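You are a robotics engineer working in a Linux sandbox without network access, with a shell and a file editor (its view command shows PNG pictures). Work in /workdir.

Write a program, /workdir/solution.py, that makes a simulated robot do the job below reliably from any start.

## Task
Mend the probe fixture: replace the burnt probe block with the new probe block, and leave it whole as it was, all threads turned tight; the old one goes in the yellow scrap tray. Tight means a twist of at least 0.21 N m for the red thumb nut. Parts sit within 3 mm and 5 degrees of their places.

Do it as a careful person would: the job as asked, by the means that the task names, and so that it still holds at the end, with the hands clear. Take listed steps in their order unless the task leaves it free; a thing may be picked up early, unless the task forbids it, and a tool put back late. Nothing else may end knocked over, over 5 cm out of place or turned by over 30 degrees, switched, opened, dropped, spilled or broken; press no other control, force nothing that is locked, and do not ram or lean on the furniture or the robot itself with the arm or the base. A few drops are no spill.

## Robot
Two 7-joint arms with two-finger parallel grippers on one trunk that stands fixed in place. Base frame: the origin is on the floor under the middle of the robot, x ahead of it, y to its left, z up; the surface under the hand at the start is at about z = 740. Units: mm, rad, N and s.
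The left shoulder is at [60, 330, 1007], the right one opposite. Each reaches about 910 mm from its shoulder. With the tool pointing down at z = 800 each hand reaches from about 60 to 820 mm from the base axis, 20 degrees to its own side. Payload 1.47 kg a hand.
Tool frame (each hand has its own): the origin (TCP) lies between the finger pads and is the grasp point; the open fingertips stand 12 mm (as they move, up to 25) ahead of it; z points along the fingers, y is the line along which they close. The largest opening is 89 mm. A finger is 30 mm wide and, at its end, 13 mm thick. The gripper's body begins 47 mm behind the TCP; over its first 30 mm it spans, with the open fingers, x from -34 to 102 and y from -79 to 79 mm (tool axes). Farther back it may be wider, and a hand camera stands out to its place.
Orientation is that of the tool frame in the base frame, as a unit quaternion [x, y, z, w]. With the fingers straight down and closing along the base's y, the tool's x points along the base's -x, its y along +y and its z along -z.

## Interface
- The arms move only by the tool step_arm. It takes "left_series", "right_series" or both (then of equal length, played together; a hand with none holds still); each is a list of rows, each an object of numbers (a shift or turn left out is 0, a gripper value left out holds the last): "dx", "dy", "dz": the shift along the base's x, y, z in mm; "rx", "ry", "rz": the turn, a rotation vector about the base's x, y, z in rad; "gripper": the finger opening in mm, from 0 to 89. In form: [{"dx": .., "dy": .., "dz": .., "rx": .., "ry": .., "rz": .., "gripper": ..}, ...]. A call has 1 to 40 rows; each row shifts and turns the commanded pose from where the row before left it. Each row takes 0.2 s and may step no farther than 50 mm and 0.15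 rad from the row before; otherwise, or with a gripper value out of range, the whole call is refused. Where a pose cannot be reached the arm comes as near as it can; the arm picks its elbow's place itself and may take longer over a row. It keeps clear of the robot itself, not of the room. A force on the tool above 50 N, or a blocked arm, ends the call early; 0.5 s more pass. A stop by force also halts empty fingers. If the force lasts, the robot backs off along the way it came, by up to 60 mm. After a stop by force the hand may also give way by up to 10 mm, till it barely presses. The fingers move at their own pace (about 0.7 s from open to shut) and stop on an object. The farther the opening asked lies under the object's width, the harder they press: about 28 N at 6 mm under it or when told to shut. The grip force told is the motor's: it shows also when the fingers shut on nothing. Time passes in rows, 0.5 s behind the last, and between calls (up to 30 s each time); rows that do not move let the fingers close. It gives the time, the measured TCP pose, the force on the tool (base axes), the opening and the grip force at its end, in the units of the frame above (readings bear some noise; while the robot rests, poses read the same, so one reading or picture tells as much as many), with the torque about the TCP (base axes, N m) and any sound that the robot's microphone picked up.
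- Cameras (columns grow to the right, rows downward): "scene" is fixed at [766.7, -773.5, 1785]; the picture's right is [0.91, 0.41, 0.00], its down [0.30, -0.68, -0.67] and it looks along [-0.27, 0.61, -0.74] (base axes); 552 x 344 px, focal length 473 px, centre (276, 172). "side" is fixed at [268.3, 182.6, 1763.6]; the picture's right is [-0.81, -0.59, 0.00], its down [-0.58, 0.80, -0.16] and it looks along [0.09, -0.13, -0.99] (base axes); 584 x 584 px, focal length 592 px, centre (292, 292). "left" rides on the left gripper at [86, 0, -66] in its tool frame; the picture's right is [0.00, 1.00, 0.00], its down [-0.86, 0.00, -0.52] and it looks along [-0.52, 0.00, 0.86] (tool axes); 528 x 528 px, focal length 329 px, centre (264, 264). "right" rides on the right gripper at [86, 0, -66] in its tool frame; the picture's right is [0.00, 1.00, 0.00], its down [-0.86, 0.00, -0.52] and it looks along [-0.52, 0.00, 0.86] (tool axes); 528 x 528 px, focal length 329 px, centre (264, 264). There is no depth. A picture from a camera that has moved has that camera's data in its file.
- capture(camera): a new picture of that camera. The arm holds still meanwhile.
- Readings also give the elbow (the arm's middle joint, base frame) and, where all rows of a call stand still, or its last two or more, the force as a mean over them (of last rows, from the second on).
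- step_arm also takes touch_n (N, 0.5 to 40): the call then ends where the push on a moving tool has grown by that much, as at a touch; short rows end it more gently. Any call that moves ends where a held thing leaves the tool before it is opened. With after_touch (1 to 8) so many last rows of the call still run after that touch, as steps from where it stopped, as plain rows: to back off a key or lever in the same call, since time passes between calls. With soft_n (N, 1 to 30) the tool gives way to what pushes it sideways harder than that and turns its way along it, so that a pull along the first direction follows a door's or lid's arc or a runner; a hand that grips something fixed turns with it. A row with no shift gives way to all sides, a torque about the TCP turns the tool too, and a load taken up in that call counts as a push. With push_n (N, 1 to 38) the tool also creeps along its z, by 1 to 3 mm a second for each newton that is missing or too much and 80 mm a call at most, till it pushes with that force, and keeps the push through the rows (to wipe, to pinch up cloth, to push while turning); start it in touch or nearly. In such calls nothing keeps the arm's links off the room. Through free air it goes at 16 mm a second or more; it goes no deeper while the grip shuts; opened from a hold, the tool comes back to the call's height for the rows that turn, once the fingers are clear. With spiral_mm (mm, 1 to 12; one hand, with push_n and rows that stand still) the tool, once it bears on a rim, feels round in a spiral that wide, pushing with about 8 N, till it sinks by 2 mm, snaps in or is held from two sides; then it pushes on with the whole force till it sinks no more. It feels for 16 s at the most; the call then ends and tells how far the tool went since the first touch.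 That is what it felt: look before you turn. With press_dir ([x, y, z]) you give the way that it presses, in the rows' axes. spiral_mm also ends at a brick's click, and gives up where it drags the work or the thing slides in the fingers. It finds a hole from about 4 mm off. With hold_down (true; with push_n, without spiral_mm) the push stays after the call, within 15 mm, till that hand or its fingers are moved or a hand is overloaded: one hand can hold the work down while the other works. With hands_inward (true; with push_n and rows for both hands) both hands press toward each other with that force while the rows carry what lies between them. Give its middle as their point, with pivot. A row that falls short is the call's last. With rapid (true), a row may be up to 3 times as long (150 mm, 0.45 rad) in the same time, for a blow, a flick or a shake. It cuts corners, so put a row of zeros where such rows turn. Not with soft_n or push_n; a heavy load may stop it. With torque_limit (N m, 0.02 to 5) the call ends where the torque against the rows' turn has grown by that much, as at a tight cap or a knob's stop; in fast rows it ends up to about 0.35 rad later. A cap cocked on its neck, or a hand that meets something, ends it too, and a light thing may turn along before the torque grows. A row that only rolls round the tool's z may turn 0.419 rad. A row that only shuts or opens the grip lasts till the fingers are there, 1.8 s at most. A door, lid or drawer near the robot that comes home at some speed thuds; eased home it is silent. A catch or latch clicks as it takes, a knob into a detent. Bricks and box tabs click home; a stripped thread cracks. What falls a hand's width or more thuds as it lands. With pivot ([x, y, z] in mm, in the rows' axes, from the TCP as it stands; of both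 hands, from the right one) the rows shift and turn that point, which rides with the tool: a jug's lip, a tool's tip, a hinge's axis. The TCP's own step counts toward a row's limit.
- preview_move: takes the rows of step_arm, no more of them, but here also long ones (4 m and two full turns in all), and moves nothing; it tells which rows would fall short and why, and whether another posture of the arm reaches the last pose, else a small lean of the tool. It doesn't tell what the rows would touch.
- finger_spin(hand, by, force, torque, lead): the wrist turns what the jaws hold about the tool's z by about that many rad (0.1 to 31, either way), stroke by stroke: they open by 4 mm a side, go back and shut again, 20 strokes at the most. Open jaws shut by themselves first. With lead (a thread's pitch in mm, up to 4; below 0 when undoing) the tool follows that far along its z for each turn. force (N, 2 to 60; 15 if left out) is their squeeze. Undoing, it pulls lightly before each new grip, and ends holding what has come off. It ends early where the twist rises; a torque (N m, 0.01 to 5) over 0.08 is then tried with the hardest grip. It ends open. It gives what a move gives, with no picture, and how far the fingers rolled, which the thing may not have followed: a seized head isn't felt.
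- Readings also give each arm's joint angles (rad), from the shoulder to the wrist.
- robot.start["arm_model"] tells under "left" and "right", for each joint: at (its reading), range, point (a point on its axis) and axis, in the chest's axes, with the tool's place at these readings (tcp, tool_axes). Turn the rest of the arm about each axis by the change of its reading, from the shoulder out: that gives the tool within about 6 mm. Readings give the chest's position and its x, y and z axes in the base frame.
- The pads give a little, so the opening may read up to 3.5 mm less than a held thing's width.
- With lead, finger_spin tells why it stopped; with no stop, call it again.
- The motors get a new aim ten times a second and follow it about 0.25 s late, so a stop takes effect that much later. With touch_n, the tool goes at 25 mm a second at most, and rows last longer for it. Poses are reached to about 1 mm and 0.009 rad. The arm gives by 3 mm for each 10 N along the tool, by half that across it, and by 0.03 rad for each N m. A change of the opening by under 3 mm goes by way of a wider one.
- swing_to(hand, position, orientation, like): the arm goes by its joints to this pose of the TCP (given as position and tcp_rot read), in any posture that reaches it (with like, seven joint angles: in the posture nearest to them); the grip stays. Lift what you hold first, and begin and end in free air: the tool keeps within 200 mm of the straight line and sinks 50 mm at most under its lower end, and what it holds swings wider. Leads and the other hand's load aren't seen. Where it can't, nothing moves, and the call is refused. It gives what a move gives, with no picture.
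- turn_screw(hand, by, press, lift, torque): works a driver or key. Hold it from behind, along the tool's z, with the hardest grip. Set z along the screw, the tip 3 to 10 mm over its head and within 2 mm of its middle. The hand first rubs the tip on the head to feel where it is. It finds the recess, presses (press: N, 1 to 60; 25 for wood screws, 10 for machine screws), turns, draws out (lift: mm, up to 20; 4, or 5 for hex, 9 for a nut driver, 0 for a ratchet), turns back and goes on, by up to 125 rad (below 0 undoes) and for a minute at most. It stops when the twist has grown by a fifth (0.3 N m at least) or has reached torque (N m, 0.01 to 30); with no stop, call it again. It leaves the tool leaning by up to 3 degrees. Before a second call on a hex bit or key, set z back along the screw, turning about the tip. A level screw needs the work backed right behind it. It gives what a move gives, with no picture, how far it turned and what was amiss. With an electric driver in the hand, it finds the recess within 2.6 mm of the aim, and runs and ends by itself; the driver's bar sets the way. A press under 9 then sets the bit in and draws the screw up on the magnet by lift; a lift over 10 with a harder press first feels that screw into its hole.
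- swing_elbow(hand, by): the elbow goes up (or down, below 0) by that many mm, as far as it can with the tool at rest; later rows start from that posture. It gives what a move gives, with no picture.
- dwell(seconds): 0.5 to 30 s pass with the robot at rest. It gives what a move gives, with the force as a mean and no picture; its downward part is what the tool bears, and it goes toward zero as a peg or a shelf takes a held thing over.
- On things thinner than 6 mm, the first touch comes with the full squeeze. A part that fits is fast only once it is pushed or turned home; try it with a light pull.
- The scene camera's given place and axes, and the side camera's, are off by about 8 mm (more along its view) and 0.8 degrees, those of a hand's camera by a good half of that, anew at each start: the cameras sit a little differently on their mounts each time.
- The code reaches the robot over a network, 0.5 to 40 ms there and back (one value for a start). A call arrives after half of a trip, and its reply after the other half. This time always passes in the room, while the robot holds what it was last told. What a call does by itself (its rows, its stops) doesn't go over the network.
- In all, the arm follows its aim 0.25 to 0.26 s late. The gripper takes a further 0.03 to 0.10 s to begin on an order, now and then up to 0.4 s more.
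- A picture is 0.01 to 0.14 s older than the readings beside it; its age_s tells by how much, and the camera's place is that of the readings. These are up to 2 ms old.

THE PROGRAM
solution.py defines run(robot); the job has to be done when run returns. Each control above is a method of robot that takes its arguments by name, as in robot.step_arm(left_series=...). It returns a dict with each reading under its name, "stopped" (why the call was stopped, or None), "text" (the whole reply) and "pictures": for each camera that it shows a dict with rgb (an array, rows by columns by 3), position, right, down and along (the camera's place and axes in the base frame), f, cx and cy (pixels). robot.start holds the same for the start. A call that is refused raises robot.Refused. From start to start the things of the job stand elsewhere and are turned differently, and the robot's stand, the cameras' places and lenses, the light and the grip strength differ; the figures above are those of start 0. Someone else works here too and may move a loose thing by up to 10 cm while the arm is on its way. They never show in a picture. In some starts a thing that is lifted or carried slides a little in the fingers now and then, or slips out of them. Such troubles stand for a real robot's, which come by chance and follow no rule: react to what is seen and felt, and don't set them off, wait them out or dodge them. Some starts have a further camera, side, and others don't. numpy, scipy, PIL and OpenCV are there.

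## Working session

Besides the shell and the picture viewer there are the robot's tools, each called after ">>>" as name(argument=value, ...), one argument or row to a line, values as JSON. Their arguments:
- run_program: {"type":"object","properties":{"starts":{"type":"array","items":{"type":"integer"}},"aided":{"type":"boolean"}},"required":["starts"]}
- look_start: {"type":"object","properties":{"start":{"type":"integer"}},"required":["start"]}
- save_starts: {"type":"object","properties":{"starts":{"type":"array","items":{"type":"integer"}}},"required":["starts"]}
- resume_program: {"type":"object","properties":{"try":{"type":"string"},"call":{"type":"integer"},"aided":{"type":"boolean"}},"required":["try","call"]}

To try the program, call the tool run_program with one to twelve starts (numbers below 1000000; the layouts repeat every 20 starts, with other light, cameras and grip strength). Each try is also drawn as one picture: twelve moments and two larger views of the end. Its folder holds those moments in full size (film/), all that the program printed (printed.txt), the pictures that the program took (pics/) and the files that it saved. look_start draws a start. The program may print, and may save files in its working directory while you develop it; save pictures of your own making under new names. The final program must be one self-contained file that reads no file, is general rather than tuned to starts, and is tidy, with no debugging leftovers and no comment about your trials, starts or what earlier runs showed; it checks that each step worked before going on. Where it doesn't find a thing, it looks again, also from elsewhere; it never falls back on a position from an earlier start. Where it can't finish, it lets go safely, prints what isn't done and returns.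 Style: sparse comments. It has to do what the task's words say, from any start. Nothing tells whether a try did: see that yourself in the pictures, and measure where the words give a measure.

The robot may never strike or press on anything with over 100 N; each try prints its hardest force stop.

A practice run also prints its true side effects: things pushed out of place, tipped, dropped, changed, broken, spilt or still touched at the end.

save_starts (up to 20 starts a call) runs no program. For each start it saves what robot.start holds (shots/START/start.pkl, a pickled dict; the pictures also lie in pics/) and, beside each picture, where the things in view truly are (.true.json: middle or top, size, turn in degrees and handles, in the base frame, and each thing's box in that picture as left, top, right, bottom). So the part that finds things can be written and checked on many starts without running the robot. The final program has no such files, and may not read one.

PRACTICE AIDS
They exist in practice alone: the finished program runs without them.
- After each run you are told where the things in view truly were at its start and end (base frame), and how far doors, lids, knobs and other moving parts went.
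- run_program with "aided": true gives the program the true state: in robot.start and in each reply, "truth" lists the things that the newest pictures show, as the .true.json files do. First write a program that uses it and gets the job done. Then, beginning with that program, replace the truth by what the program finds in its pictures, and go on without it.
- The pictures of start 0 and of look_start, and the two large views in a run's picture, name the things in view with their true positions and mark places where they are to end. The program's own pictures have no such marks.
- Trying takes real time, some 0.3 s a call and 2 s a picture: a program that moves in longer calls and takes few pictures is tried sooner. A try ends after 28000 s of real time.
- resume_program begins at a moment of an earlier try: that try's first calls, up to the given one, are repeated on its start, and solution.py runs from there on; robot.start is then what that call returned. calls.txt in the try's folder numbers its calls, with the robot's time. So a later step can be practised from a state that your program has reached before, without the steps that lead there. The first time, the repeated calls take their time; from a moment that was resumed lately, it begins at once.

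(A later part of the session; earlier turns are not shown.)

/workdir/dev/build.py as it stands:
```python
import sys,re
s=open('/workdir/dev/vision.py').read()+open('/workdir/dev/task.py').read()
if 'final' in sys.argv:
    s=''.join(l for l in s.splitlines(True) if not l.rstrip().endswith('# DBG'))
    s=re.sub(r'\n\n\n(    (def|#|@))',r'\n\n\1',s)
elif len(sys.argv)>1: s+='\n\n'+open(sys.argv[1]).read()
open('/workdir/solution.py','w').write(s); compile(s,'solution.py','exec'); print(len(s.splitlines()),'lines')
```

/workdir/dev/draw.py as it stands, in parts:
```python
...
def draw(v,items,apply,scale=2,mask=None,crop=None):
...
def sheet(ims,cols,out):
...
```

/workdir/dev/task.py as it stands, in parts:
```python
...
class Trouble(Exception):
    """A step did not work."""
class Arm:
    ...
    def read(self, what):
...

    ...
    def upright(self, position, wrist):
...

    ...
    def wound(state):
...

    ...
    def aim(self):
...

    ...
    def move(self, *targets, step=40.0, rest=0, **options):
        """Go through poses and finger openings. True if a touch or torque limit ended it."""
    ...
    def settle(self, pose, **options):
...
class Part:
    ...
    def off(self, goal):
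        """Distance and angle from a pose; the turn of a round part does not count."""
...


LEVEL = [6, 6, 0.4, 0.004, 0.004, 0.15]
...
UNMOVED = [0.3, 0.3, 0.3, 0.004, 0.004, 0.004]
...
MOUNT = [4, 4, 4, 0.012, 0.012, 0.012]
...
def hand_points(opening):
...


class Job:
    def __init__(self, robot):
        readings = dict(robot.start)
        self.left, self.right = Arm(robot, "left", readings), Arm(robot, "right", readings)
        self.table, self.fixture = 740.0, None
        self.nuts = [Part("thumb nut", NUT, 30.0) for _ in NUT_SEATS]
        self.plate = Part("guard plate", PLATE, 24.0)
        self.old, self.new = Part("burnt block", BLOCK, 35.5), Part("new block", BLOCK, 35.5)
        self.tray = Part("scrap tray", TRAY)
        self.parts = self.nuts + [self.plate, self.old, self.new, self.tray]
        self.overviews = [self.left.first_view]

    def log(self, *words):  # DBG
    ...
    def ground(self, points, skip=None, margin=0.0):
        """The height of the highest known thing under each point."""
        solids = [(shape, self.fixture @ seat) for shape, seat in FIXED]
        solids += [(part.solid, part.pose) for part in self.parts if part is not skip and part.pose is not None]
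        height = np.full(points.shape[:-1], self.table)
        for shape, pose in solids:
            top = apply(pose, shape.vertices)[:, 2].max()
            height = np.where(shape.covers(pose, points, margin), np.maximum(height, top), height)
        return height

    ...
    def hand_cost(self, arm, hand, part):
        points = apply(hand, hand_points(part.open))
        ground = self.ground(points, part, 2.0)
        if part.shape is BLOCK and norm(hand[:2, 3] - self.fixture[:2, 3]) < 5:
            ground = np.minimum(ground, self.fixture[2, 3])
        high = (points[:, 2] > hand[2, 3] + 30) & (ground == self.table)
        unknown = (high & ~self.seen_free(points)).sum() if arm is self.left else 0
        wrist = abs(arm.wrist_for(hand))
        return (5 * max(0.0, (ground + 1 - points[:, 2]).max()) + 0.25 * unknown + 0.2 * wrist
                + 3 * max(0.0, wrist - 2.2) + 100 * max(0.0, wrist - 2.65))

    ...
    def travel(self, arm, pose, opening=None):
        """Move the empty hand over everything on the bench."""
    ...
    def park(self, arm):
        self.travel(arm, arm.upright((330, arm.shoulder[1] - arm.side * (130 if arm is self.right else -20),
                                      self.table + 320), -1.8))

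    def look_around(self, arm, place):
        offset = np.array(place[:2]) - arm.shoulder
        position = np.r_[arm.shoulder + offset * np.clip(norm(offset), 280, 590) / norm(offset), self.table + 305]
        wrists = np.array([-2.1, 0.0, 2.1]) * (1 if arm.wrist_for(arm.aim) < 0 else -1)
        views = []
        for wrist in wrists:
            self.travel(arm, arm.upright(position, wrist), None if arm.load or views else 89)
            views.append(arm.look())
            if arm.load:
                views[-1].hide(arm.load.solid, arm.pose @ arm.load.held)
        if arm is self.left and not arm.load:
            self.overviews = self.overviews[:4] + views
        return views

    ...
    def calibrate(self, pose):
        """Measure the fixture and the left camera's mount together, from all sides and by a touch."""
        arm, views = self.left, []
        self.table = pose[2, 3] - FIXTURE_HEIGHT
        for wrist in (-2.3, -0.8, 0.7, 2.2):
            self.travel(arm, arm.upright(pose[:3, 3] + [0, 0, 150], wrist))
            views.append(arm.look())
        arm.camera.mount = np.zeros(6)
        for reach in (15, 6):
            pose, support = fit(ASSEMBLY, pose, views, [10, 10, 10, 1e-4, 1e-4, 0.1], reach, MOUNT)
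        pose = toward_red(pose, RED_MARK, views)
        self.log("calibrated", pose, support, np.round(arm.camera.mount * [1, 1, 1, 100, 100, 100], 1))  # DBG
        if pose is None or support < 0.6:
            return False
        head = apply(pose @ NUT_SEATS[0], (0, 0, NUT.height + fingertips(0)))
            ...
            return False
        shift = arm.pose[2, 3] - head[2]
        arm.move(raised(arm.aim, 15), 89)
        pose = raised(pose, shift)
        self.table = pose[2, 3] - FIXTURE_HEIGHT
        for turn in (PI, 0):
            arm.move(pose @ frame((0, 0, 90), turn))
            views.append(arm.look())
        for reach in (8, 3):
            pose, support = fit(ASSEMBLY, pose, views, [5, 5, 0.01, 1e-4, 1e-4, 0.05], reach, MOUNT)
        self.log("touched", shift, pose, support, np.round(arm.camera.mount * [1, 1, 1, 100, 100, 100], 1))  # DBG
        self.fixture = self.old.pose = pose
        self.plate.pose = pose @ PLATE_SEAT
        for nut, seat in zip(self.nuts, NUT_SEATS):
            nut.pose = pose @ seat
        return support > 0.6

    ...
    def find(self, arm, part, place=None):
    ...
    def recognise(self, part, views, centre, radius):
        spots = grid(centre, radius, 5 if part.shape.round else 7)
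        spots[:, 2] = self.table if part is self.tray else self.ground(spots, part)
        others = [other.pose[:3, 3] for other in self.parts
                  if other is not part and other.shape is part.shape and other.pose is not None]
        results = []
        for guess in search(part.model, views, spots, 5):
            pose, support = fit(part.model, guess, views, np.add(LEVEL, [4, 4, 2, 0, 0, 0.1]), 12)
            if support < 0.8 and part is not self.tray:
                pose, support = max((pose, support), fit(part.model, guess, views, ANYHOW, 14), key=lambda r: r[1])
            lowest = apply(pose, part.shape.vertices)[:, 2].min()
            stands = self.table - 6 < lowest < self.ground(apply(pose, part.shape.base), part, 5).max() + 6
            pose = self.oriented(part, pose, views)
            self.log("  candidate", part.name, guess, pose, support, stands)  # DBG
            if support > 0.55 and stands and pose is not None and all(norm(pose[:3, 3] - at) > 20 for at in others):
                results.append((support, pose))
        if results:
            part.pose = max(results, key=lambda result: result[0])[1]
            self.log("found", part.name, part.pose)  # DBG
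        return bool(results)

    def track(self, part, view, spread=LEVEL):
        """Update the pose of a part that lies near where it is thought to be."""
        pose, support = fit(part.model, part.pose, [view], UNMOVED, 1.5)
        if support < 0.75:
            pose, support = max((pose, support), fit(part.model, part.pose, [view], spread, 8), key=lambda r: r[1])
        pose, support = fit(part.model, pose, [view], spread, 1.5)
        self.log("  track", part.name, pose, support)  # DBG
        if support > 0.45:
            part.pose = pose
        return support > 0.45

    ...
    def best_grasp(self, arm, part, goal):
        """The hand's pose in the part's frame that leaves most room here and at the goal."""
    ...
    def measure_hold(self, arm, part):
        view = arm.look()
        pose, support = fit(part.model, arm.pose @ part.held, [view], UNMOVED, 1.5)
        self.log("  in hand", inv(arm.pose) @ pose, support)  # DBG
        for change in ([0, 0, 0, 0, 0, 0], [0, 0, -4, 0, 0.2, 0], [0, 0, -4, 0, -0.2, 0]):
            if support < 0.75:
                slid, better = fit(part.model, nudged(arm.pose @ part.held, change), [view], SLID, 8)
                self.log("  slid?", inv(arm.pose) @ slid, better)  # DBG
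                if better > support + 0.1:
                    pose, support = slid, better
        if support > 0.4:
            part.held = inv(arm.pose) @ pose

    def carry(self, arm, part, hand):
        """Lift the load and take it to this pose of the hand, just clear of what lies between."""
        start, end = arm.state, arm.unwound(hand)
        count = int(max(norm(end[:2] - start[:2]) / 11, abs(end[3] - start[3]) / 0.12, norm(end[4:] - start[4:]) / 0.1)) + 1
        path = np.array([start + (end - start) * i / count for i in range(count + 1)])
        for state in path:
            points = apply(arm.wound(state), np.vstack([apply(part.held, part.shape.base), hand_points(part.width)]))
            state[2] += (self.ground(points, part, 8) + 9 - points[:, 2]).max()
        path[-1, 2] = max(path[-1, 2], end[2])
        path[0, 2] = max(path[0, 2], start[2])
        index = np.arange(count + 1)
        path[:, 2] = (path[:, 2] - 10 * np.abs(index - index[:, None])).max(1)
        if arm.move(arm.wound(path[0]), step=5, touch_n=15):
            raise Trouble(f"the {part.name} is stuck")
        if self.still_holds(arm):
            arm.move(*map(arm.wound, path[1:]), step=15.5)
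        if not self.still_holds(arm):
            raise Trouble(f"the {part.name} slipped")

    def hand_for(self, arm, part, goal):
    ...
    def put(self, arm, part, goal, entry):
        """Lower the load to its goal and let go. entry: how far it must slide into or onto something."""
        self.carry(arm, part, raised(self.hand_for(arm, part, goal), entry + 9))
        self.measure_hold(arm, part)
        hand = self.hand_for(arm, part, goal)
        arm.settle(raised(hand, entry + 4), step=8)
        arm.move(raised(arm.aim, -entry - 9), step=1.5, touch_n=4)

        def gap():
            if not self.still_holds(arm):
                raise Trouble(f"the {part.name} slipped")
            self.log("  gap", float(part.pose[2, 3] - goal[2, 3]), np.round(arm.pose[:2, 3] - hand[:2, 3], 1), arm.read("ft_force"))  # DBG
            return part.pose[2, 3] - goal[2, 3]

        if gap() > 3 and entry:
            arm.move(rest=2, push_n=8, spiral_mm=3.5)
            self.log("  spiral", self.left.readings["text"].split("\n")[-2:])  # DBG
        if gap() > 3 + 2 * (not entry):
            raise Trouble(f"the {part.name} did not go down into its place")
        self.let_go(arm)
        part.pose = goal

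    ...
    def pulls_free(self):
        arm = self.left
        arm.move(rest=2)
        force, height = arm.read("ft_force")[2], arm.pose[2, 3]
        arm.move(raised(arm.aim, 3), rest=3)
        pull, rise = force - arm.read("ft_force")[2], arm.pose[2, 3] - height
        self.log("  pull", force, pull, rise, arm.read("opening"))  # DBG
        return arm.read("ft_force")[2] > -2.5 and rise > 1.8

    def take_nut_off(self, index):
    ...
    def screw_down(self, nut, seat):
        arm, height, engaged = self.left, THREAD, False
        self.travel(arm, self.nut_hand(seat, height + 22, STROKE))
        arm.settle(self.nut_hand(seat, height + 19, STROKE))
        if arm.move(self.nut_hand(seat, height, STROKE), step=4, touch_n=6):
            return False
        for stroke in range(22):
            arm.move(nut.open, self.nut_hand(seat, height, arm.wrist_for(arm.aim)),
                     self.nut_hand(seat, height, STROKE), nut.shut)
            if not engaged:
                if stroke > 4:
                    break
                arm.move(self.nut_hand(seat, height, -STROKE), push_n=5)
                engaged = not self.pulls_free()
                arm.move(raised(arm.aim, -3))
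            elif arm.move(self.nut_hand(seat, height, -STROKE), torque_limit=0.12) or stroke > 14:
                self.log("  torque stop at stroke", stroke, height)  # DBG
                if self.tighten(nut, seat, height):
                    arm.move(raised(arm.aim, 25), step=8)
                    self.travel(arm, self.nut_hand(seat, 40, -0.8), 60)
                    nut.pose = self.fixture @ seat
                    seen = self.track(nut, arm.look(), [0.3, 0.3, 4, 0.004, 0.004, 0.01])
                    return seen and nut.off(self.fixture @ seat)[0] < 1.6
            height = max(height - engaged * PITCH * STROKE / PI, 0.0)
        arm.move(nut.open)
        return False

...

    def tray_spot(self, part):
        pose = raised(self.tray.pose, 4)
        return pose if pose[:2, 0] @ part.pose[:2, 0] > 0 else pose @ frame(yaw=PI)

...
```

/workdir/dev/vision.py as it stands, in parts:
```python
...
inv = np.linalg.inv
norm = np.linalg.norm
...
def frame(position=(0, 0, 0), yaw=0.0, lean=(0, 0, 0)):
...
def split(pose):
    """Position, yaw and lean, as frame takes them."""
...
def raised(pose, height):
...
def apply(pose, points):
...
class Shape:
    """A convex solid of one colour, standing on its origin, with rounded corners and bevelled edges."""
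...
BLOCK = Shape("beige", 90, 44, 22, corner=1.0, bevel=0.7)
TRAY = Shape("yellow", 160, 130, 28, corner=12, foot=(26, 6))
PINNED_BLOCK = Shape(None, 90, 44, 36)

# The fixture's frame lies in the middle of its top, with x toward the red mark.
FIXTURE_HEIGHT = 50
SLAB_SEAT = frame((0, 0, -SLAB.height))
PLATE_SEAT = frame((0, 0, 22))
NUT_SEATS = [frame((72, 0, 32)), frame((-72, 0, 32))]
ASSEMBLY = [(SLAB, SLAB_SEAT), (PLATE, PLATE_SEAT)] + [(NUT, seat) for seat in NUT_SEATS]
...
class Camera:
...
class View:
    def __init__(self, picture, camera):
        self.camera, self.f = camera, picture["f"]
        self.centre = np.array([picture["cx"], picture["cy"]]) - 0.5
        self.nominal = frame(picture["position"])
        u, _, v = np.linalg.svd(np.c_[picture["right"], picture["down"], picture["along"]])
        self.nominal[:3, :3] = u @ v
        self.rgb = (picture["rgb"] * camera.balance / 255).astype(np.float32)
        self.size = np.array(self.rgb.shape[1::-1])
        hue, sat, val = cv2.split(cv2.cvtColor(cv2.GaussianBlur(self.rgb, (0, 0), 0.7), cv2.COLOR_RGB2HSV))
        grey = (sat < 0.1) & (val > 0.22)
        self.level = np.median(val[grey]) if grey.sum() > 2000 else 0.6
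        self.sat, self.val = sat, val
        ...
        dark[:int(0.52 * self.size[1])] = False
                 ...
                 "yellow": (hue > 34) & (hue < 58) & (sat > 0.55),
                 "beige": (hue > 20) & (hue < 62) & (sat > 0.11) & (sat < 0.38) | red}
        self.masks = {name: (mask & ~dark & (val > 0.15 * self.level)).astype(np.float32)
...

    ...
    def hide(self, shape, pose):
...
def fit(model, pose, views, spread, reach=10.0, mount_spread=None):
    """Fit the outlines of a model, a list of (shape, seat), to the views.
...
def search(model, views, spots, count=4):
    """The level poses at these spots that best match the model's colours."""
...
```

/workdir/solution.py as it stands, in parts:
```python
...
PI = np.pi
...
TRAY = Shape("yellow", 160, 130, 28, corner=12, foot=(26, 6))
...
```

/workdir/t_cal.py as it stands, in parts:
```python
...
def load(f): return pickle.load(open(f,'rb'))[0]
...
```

```bash
cd /workdir && grep -v candidate runs/014_start0/printed.txt | cut -c1-220 | head -120
```

```text
0 == find the fixture elbows 1295.80 1290.80
3 coarse [446.9 21.1 784.7 y89.7 t0.0] 0.68
12 calibrated [447.3 20.3 791.4 y90.6 t0.0] 0.94 [-4.6  2.4 -0.8  0.2  0.6 -0.7]
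26 touched -1.12 [447.2 20.3 790.3 y90.6 t0.0] 0.94 [-4.5  1.7  0.1  0.1  0.5 -0.7]
26 == find the new block elbows 1285.70 1251.70
34 found new block [494.8 316.2 739.8 y-113.4 t0.1]
34 == take off the first nut elbows 1306.50 1251.70
52   pull 2.60 5.70 0.00 27.60
62   pull 4.00 6.50 0.00 27.40
71   pull 3.00 6.70 0.00 28.30
81   pull 1.90 5.30 0.00 27.00
90   pull 2.60 5.70 0.00 28.00
99   pull 1.50 5.90 0.10 27.90
109   pull 2.50 6.60 0.00 27.90
118   pull 2.80 6.60 0.00 28.20
127   pull -0.40 -0.50 3.30 27.20
127   holds thumb nut [-0.1 0.0 -30.0 y0.0 t0.0] 27.20 27.50
127   in hand [0.0 0.3 -29.7 y0.0 t0.0] 0.72
127   slid? [-0.4 0.2 -29.2 y0.0 t0.1] 0.75
127   slid? [-0.9 0.2 -28.9 y0.0 t1.1] 0.75
127   slid? [1.9 0.3 -30.5 y-0.0 t4.8] 0.70
132   in hand [0.0 -0.1 -29.6 y0.0 t0.0] 0.90
137   gap -0.18 [0.6 0.8] [0.0, 0.3, -0.9]
137   gap -0.18 [0.6 0.8] [0.0, 0.3, -0.9]
140   track thumb nut [499.2 93.3 790.4 y90.4 t0.3] 1.00
140 == take off the second nut elbows 1282.50 1251.70
156   pull 0.50 7.00 0.00 27.90
165   pull 1.20 4.30 0.00 28.00
175   pull -0.40 6.10 0.00 27.30
184   pull 2.00 5.30 0.00 27.80
193   pull 0.90 4.70 0.00 27.30
202   pull 1.90 5.30 0.00 27.50
212   pull 1.80 5.00 0.00 27.60
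221   pull 3.70 5.30 0.00 27.10
230   pull 1.60 2.10 1.90 28.10
230   holds thumb nut [-0.2 0.0 -30.0 y0.0 t0.0] 28.10 27.60
230   in hand [-0.8 0.0 -30.7 y0.0 t0.1] 0.77
234   in hand [-0.8 -0.3 -30.6 y-0.0 t0.1] 0.90
240   gap -0.60 [0.3 0.5] [-0.7, 0.3, 0.9]
240   gap -0.60 [0.3 0.5] [-0.7, 0.3, 0.9]
242   track thumb nut [501.0 -50.8 790.9 y90.6 t0.3] 1.00
242 == take off the guard plate elbows 1244.20 1251.70
242 spot [364.1 300.3 740.4 y90.6 t0.0] 515.04
242   grasp guard plate [0.0 0.0 24.0 y0.0 t0.0] 0.47 -0.89
247   track guard plate [447.4 20.1 812.2 y90.6 t0.2] 0.99
252   track guard plate [447.3 20.3 812.4 y90.6 t0.1] 0.98
254   holds guard plate [-0.4 0.0 -24.0 y0.0 t0.0] 55.70 28.00
262   in hand [-0.2 -0.4 -24.1 y0.2 t0.2] 0.99
266   gap -0.21 [0.  0.5] [0.3, -0.6, -0.7]
266   gap -0.21 [0.  0.5] [0.3, -0.6, -0.7]
269   track guard plate [363.9 300.6 740.2 y90.6 t0.1] 1.00
269 == put the burnt block in the scrap tray elbows 1303.80 1251.70
277 right camera 0.92 [ 1.2  1.9  3.2 -0.2  0.3 -1. ]
277 found scrap tray [448.5 -260.4 737.2 y90.2 t0.2]
277   grasp burnt block [0.0 0.0 38.5 y180.0 t0.0] 43.14 -0.85
277 TROUBLE the burnt block lies where it cannot be gripped
Could not put the burnt block in the scrap tray: stopped in row 5 (left hand): the force on the tool passed its limit at 67 N (the readings are from after the stop) (hand on the other arm); the commanded pose is now the 
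Not done: put the burnt block in the scrap tray; fit the new block; refit the guard plate; screw the first nut tight; screw the second nut tight.
The right hand could not withdraw: the right hand fell short of its place
The left hand could not withdraw: the left hand fell short of its place
```

View /workdir/runs/014_start0/film.png

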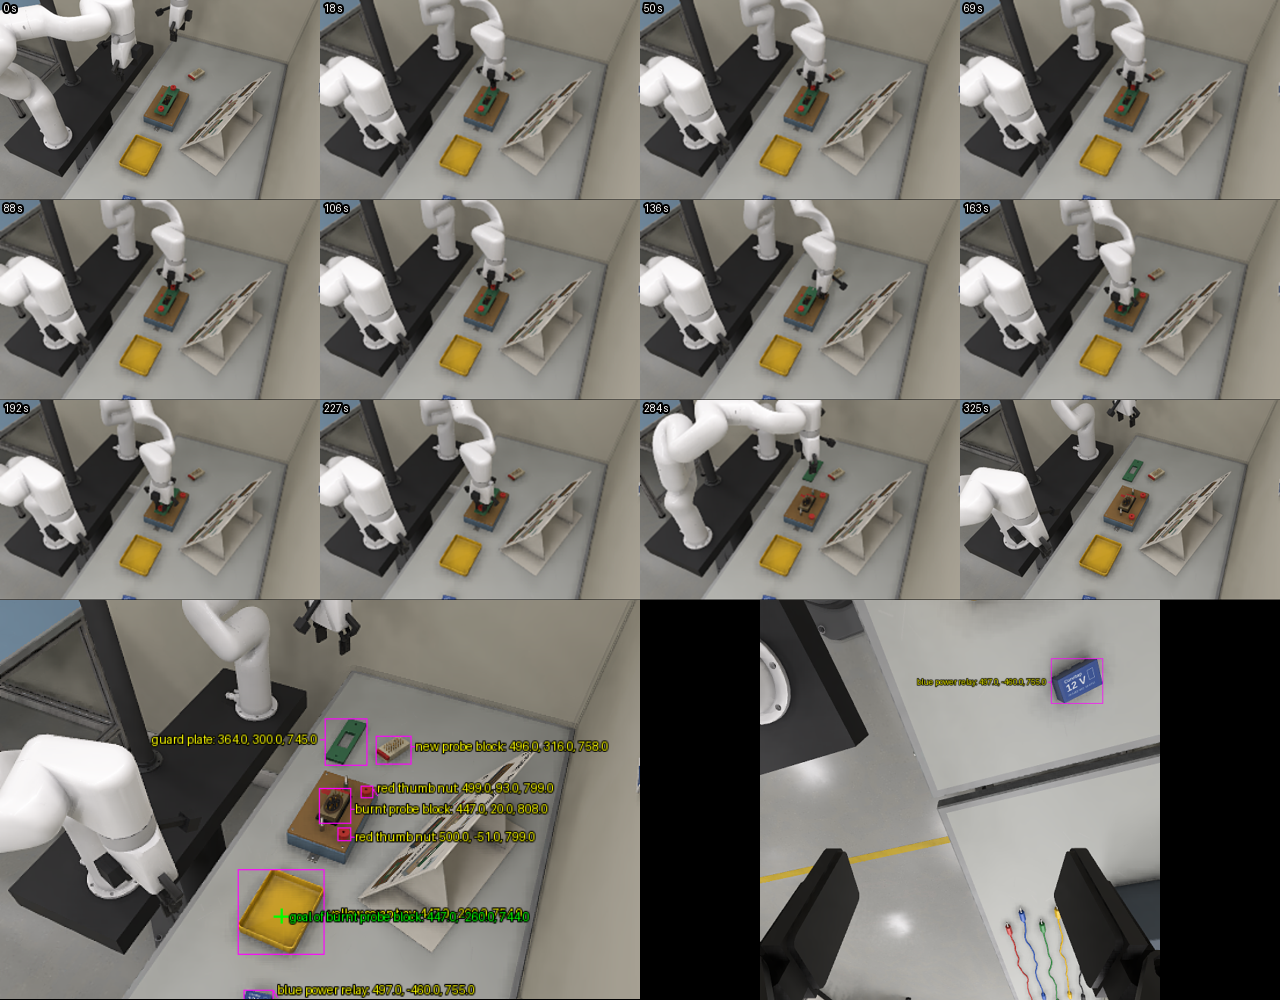

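```bash
cd /workdir && cat >> dev/draw.py <<'E'
import json,glob
def picture(f):
    f=f[:-4] if f.endswith('.png') else f
    p={k:(np.array(v) if isinstance(v,list) else v) for k,v in json.load(open(f+'.json')).items()}
    p['rgb']=np.array(Image.open(f+'.png').convert('RGB')); return p
def pics(run,cam=''): return sorted(glob.glob(glob.glob('/workdir/runs/%03d_*'%run)[0]+'/pics/*%s.png'%cam))
E
ls runs/014_start0/pics | grep png | tr '\n' ' '; cat > dev/t_col.py <<'E'
import sys,pickle
sys.path.insert(0,'dev')
from vision import *
from draw import *
st=pickle.load(open('shots/0/start.pkl','rb'))
C={h:Camera(st['pictures'][h]) for h in ('left','right')}
P=[(picture(f),'right') for f in pics(14,'right')[1:3]]+[(pickle.load(open('runs/009_start0/%s.pkl'%n,'rb'))[0],h) for n,h in (('old4','right'),('new3','left'))]
ims=[]
for p,h in P:
    v=View(p,C[h]); rgb=cv2.GaussianBlur(v.rgb,(0,0),.7)+.004
    a=np.log(rgb[...,0]/rgb[...,1]); b=np.log(rgb[...,1]/rgb[...,2])
    cm=lambda x,lo,hi:cv2.applyColorMap((np.clip((x-lo)/(hi-lo),0,1)*255).astype(np.uint8),cv2.COLORMAP_TURBO)[...,::-1]
    ims+=[p['rgb'],cm(a,0,.4),cm(b,0,.6)]
sheet(ims,3,'my/a.png'); Image.open('my/a.png').resize((1188,1584)).save('my/a.png')
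E
python3 dev/t_col.py
```

```text
000_left.png 000_right.png 000_scene.png 000_side.png 004_left.png 006_left.png 008_left.png 011_left.png 017_left.png 020_left.png 022_left.png 025_left.png 027_left.png 082_left.png 086_left.png 096_left.png 147_left.png 150_left.png 160_left.png 162_left.png 168_left.png 173_left.png 182_left.png 185_right.png 187_right.png 191_right.png 194_right.png 196_right.png 198_right.png 200_right.png 202_right.png 204_right.png 206_right.png 209_right.png 211_right.png 213_right.png 215_right.png 217_right.png 219_right.png 221_right.png 224_right.png 226_right.png 
```

View /workdir/my/a.png

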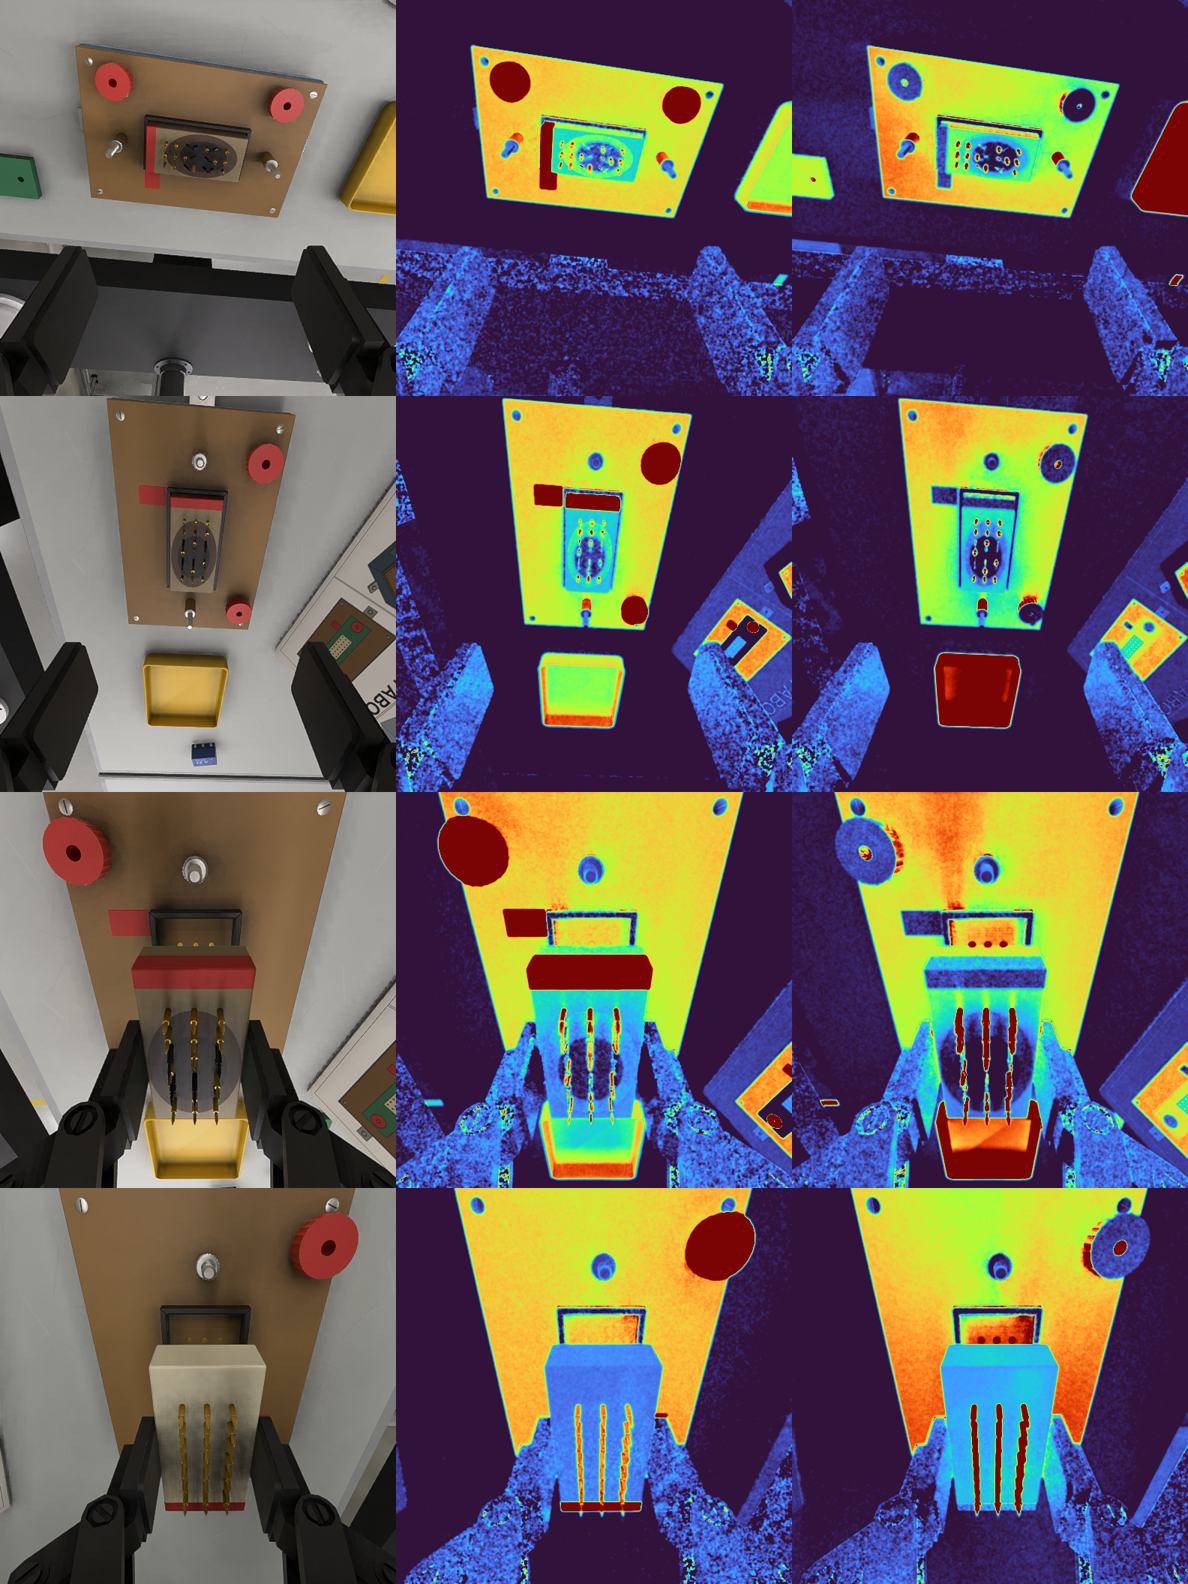

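```bash
cd /workdir && cat > dev/ed.py <<'E'
def edit(f,*pairs):
    s=open(f).read()
    for a,b in zip(pairs[::2],pairs[1::2]):
        assert s.count(a)==1,(s.count(a),a)
        s=s.replace(a,b)
    open(f,'w').write(s)
E
python3 - <<'E'
import sys; sys.path.insert(0,'dev')
from ed import edit
edit('dev/vision.py',
'''        hue, sat, val = cv2.split(cv2.cvtColor(cv2.GaussianBlur(self.rgb, (0, 0), 0.7), cv2.COLOR_RGB2HSV))
''','''        smooth = cv2.GaussianBlur(self.rgb, (0, 0), 0.7)
        hue, sat, val = cv2.split(cv2.cvtColor(smooth, cv2.COLOR_RGB2HSV))
        warm = smooth[..., 0] > 1.21 * smooth[..., 1]
''',
'''(hue > 20) & (hue < 62) & (sat > 0.11) & (sat < 0.38) | red}''',
'''(hue > 20) & (hue < 62) & (sat > 0.11) & (sat < 0.46) & ~warm
                 & (sat * val > 0.05 * self.level) | red}''',
'''PINNED_BLOCK = Shape(None, 90, 44, 36)
''','''PINNED_BLOCK = Shape(None, 90, 44, 36)
BLOCK_IN_POCKET = [(Shape("beige", 90, 44, 15, corner=1.0, bevel=0.7), frame((0, 0, 7)))]
TRAY_WALLS = [(Shape(None, 160, 130, 4), frame())]
TRAY_WALLS += [(Shape(None, 8, 130, 28), frame((x, 0, 0))) for x in (-76, 76)]
TRAY_WALLS += [(Shape(None, 160, 8, 28), frame((0, y, 0))) for y in (-61, 61)]
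''')
edit('dev/task.py',
'''        solids += [(part.solid, part.pose) for part in self.parts if part is not skip and part.pose is not None]
''','''        solids += [(part.solid, part.pose) for part in self.parts if part is not skip and part.pose is not None]
        if self.tray.pose is not None:
            solids += [(shape, self.tray.pose @ seat) for shape, seat in TRAY_WALLS]
''',
'''[self.plate, self.old, self.new, self.tray]''','''[self.plate, self.old, self.new]''',
'''        self.travel(arm, arm.upright((330, arm.shoulder[1] - arm.side * (130 if arm is self.right else -20),
                                      self.table + 320), -1.8))
''','''        middle = -100 if self.fixture is None else self.fixture[1, 3]
        y = min(middle - 400, -460) if arm is self.right else max(middle + 360, 330)
        self.travel(arm, arm.upright((330, y, self.table + 320), -1.8))
''',
'''        offset = np.array(place[:2]) - arm.shoulder
''','''        other = (self.left if arm is self.right else self.right).pose[1, 3]
        y = min(place[1], other - 310) if arm is self.right else np.clip(place[1], other + 310, other + 880)
        offset = np.array([place[0], y]) - arm.shoulder
''',
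'''        arm, views = self.left, []
        self.table = pose[2, 3] - FIXTURE_HEIGHT
        for wrist in (-2.3, -0.8, 0.7, 2.2):
            self.travel(arm, arm.upright(pose[:3, 3] + [0, 0, 150], wrist))
''','''        arm, views = self.left, []
        self.table = pose[2, 3] - FIXTURE_HEIGHT
        for wrist, offset in ((-2.2, (0, 55)), (-0.9, (-40, -50)), (0.6, (10, -55)), (2.1, (-40, 50))):
            self.travel(arm, arm.upright(pose[:3, 3] + [0, 0, 150], wrist) @ frame((*offset, 0)))
''',
'''        for reach in (8, 3):
            pose, support = fit(ASSEMBLY, pose, views, [5''','''        for reach in (8, 3):
            pose, support = fit(ASSEMBLY, pose, views + [arm.first_view], [5''',
'''        for guess in search(part.model, views, spots, 5):
            pose, support = fit(part.model, guess, views, np.add(LEVEL, [4, 4, 2, 0, 0, 0.1]), 12)
            if support < 0.8 and part is not self.tray:
''','''        for guess in search(part.model, views, spots, 5) + [self.fixture] * (part.shape is BLOCK):
            if guess is self.fixture:
                pose, support = fit(BLOCK_IN_POCKET, guess, views, UNMOVED, 1.5)
            else:
                pose, support = fit(part.model, guess, views, np.add(LEVEL, [4, 4, 2, 0, 0, 0.1]), 12)
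            if support < 0.8 and part is not self.tray:
''',
'''        pose, support = fit(part.model, part.pose, [view], UNMOVED, 1.5)
        if support < 0.75:
            pose, support = max((pose, support), fit(part.model, part.pose, [view], spread, 8), key=lambda r: r[1])
        pose, support = fit(part.model, pose, [view], spread, 1.5)
''','''        model = BLOCK_IN_POCKET if part.shape is BLOCK and part.off(self.fixture)[0] < 4 else part.model
        pose, support = fit(model, part.pose, [view], UNMOVED, 1.5)
        if support < 0.75:
            pose, support = max((pose, support), fit(model, part.pose, [view], spread, 8), key=lambda r: r[1])
        pose, support = fit(model, pose, [view], spread, 1.5)
''',
'''        if part.shape is BLOCK and norm(hand[:2, 3] - self.fixture[:2, 3]) < 5:
            ground = np.minimum(ground, self.fixture[2, 3])
''','',
'''        for state in path:
            points = apply(arm.wound(state), np.vstack([apply(part.held, part.shape.base), hand_points(part.width)]))
            state[2] += (self.ground(points, part, 8) + 9 - points[:, 2]).max()
''','''        for state in path:
            points = apply(arm.wound(state), np.vstack([apply(part.held, part.shape.base), hand_points(part.width)]))
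            state[2] += (np.maximum(self.ground(points, part, 8), self.table + 30) + 9 - points[:, 2]).max()
''',
'''        self.measure_hold(arm, part)
        hand = self.hand_for(arm, part, goal)
        arm.settle(raised(hand, entry + 4), step=8)
''','''        view = self.measure_hold(arm, part)
        if part is self.old:
            self.check_tray(arm, view)
        hand = self.hand_for(arm, part, goal)
        if arm.aim[2, 3] > hand[2, 3] + entry + 20:
            arm.move(raised(hand, arm.aim[2, 3] - hand[2, 3]))
            if arm.move(raised(hand, entry + 4), step=4, touch_n=6):
                self.parts.append(Part("obstacle", PINNED_BLOCK, pose=goal if goal[2, 3] < self.table + 2 else None))
                raise Trouble(f"something is in the way of the {part.name}")
        if entry:
            arm.settle(raised(hand, entry + 4), step=8)
        else:
            arm.move(raised(hand, 4), step=8)
''',
'''        if support > 0.4:
            part.held = inv(arm.pose) @ pose
''','''        if support > 0.4:
            part.held = inv(arm.pose) @ pose
        view.hide(part.solid, arm.pose @ part.held)
        return view
''',
'''        arm.move(rest=2)
        force, height = arm.read("ft_force")[2], arm.pose[2, 3]
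        arm.move(raised(arm.aim, 3), rest=3)
        pull, rise = force - arm.read("ft_force")[2], arm.pose[2, 3] - height
        self.log("  pull", force, pull, rise, arm.read("opening"))  # DBG
        return arm.read("ft_force")[2] > -2.5 and rise > 1.8
''','''        height = arm.pose[2, 3]
        arm.move(raised(arm.aim, 3.5), rest=2)
        self.log("  pull", arm.read("ft_force")[2], arm.pose[2, 3] - height, arm.read("opening"))  # DBG
        return arm.read("ft_force")[2] > -3 and arm.pose[2, 3] > height + 1.5
''',
'''    def tray_spot(self, part):''','''    def check_tray(self, arm, view):
        known = self.tray.pose
        if not self.track(self.tray, view):
            self.find(arm, self.tray)
        if self.tray.off(known)[0] > 10:
            raise Trouble("the tray has moved")

    def tray_spot(self, part):''',
'''        pose = raised(self.tray.pose, 4)
''','''        pose = frame((*self.tray.pose[:2, 3], self.table + 4), split(self.tray.pose)[1])
''',
'''        self.log("  candidate"''','''        self.log("  candidate"''') if False else None
E
grep -n "check_tray" dev/task.py
```

```text
(no output)
```

```bash
cd /workdir && python3 - <<'E'
import sys; sys.path.insert(0,'dev')
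from ed import edit
edit('dev/task.py',
'''        solids += [(part.solid, part.pose) for part in self.parts if part is not skip and part.pose is not None]
''','''        solids += [(part.solid, part.pose) for part in self.parts if part is not skip and part.pose is not None]
        if self.tray.pose is not None:
            solids += [(shape, self.tray.pose @ seat) for shape, seat in TRAY_WALLS]
''',
'''[self.plate, self.old, self.new, self.tray]''','''[self.plate, self.old, self.new]''',
'''        self.travel(arm, arm.upright((330, arm.shoulder[1] - arm.side * (130 if arm is self.right else -20),
                                      self.table + 320), -1.8))
''','''        middle = -100 if self.fixture is None else self.fixture[1, 3]
        y = min(middle - 400, -460) if arm is self.right else max(middle + 360, 330)
        self.travel(arm, arm.upright((330, y, self.table + 320), -1.8))
''',
'''        offset = np.array(place[:2]) - arm.shoulder
''','''        other = (self.left if arm is self.right else self.right).pose[1, 3]
        y = min(place[1], other - 310) if arm is self.right else np.clip(place[1], other + 310, other + 780)
        offset = np.array([place[0], y]) - arm.shoulder
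''',
'''        for wrist in (-2.3, -0.8, 0.7, 2.2):
            self.travel(arm, arm.upright(pose[:3, 3] + [0, 0, 150], wrist))
''','''        for wrist, offset in ((-2.2, (0, 55)), (-0.9, (-40, -50)), (0.6, (10, -55)), (2.1, (-40, 50))):
            self.travel(arm, arm.upright(pose[:3, 3] + [0, 0, 150], wrist) @ frame((*offset, 0)))
''',
'''        for reach in (8, 3):
            pose, support = fit(ASSEMBLY, pose, views, [5''','''        for reach in (8, 3):
            pose, support = fit(ASSEMBLY, pose, views + [arm.first_view], [5''',
'''        for guess in search(part.model, views, spots, 5):
            pose, support = fit(part.model, guess, views, np.add(LEVEL, [4, 4, 2, 0, 0, 0.1]), 12)
            if support < 0.8 and part is not self.tray:
''','''        for guess in search(part.model, views, spots, 5) + [self.fixture] * (part.shape is BLOCK):
            if guess is self.fixture:
                pose, support = fit(BLOCK_IN_POCKET, guess, views, UNMOVED, 1.5)
            else:
                pose, support = fit(part.model, guess, views, np.add(LEVEL, [4, 4, 2, 0, 0, 0.1]), 12)
            if support < 0.8 and part is not self.tray:
''',
'''        pose, support = fit(part.model, part.pose, [view], UNMOVED, 1.5)
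        if support < 0.75:
            pose, support = max((pose, support), fit(part.model, part.pose, [view], spread, 8), key=lambda r: r[1])
        pose, support = fit(part.model, pose, [view], spread, 1.5)
''','''        model = BLOCK_IN_POCKET if part.shape is BLOCK and part.off(self.fixture)[0] < 4 else part.model
        pose, support = fit(model, part.pose, [view], UNMOVED, 1.5)
        if support < 0.75:
            pose, support = max((pose, support), fit(model, part.pose, [view], spread, 8), key=lambda r: r[1])
        pose, support = fit(model, pose, [view], spread, 1.5)
''',
'''        if part.shape is BLOCK and norm(hand[:2, 3] - self.fixture[:2, 3]) < 5:
            ground = np.minimum(ground, self.fixture[2, 3])
''','',
'''            state[2] += (self.ground(points, part, 8) + 9 - points[:, 2]).max()
''','''            state[2] += (np.maximum(self.ground(points, part, 8), self.table + 30) + 9 - points[:, 2]).max()
''',
'''        self.measure_hold(arm, part)
        hand = self.hand_for(arm, part, goal)
        arm.settle(raised(hand, entry + 4), step=8)
''','''        view = self.measure_hold(arm, part)
        if part is self.old:
            self.check_tray(arm, view)
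        hand = self.hand_for(arm, part, goal)
        if arm.aim[2, 3] > hand[2, 3] + entry + 20:
            if arm.move(raised(hand, entry + 8), step=4, touch_n=6):
                self.parts.append(Part("obstacle", PINNED_BLOCK, pose=goal if goal[2, 3] < self.table + 2 else None))
                raise Trouble(f"something is in the way of the {part.name}")
        if entry:
            arm.settle(raised(hand, entry + 4), step=8)
        else:
            arm.move(raised(hand, 4), step=8)
''',
'''        if support > 0.4:
            part.held = inv(arm.pose) @ pose
''','''        if support > 0.4:
            part.held = inv(arm.pose) @ pose
        view.hide(part.solid, arm.pose @ part.held)
        return view
''',
'''        arm.move(rest=2)
        force, height = arm.read("ft_force")[2], arm.pose[2, 3]
        arm.move(raised(arm.aim, 3), rest=3)
        pull, rise = force - arm.read("ft_force")[2], arm.pose[2, 3] - height
        self.log("  pull", force, pull, rise, arm.read("opening"))  # DBG
        return arm.read("ft_force")[2] > -2.5 and rise > 1.8
''','''        height = arm.pose[2, 3]
        arm.move(raised(arm.aim, 3.5), rest=2)
        self.log("  pull", arm.read("ft_force")[2], arm.pose[2, 3] - height, arm.read("opening"))  # DBG
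        return arm.read("ft_force")[2] > -3 and arm.pose[2, 3] > height + 1.5
''',
'''                arm.move(raised(arm.aim, -3))''','''                arm.move(raised(arm.aim, -3.5))''',
'''    def tray_spot(self, part):''','''    def check_tray(self, arm, view):
        known = self.tray.pose
        if not self.track(self.tray, view):
            self.find(arm, self.tray)
        if self.tray.off(known)[0] > 10:
            raise Trouble("the tray has moved")

    def tray_spot(self, part):''',
'''        pose = raised(self.tray.pose, 4)
''','''        pose = frame((*self.tray.pose[:2, 3], self.table + 4), split(self.tray.pose)[1])
''')
E
cat > dev/t_old.py <<'E'
import sys,pickle,types
sys.path.insert(0,'dev'); sys.path.insert(0,'.')
from solution import *
from draw import *
np.set_printoptions(suppress=True,precision=2,linewidth=200)
st=pickle.load(open('shots/0/start.pkl','rb'))
J=Job(types.SimpleNamespace(start=st)); J.fixture=frame((447.3,20,790.2),PI/2)
cam=J.right.camera
V=[View(picture(f),cam) for f in pics(14,'right')[1:6]]
fit(ASSEMBLY[:1],J.fixture,V,[.01]*3+[1e-4]*3,8,MOUNT); print(cam.mount)
J.old.pose=J.fixture
print(J.recognise(J.old,V[2:5],J.fixture[:3,3],200), J.recognise(J.tray,V[2:5],J.fixture[:3,3]+[0,-280,0],200))
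J.track(J.old,V[1]); print(J.best_grasp(J.right,J.old,J.tray_spot(J.old)))
sheet([draw(v,[(BLOCK_IN_POCKET[0][0],J.fixture@BLOCK_IN_POCKET[0][1]),(TRAY,J.tray.pose)],apply,1.5,'beige') for v in V[:4]],2,'my/a.png')
E
python3 dev/build.py && python3 dev/t_old.py
```

```text
940 lines
[ 0.4   0.94  3.03 -0.01  0.    0.  ]
0   candidate burnt block [450.3 23.0 798.2 y90.0 t0.0] [447.5 19.8 790.0 y89.7 t0.0] 0.66 True
0   candidate burnt block [429.3 44.0 798.2 y0.0 t0.0] [426.4 44.6 787.3 y-3.7 t8.7] 0.27 True
0   candidate burnt block [464.3 -33.0 790.2 y160.0 t0.0] [465.1 -37.6 797.2 y-7.8 t15.8] 0.20 True
0   candidate burnt block [415.3 16.0 790.2 y100.0 t0.0] [409.6 21.5 797.5 y89.5 t0.0] 0.14 True
0   candidate burnt block [464.3 79.0 790.2 y20.0 t0.0] [464.8 79.0 797.1 y11.4 t23.7] 0.18 True
0   candidate burnt block [447.3 20.0 790.2 y90.0 t0.0] [447.4 19.8 790.0 y89.9 t0.1] 0.66 True
0 found burnt block [447.5 19.8 790.0 y89.7 t0.0]
0   candidate scrap tray [450.3 -264.0 740.0 y90.0 t0.0] [447.2 -259.7 737.2 y89.7 t0.2] 0.81 True
0   candidate scrap tray [429.3 -243.0 740.0 y0.0 t0.0] [431.8 -243.8 738.4 y-0.1 t0.1] 0.52 True
0   candidate scrap tray [450.3 -222.0 740.0 y90.0 t0.0] [447.5 -228.1 736.2 y90.0 t0.0] 0.39 True
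0   candidate scrap tray [464.3 -243.0 740.0 y0.0 t0.0] [462.9 -244.5 737.2 y0.1 t0.1] 0.45 True
0   candidate scrap tray [443.3 -194.0 740.0 y90.0 t0.0] [447.5 -200.0 736.3 y90.0 t0.0] 0.29 True
0 found scrap tray [447.2 -259.7 737.2 y89.7 t0.2]
True True
0   track burnt block [447.3 19.5 789.9 y90.2 t0.1] 0.64
0   grasp burnt block [0.0 0.0 35.5 y180.0 t0.0] 0.45 -0.84
[[-1.  -0.   0.   0. ]
 [ 0.  -1.   0.   0. ]
 [ 0.   0.   1.  35.5]
 [ 0.   0.   0.   1. ]]
```

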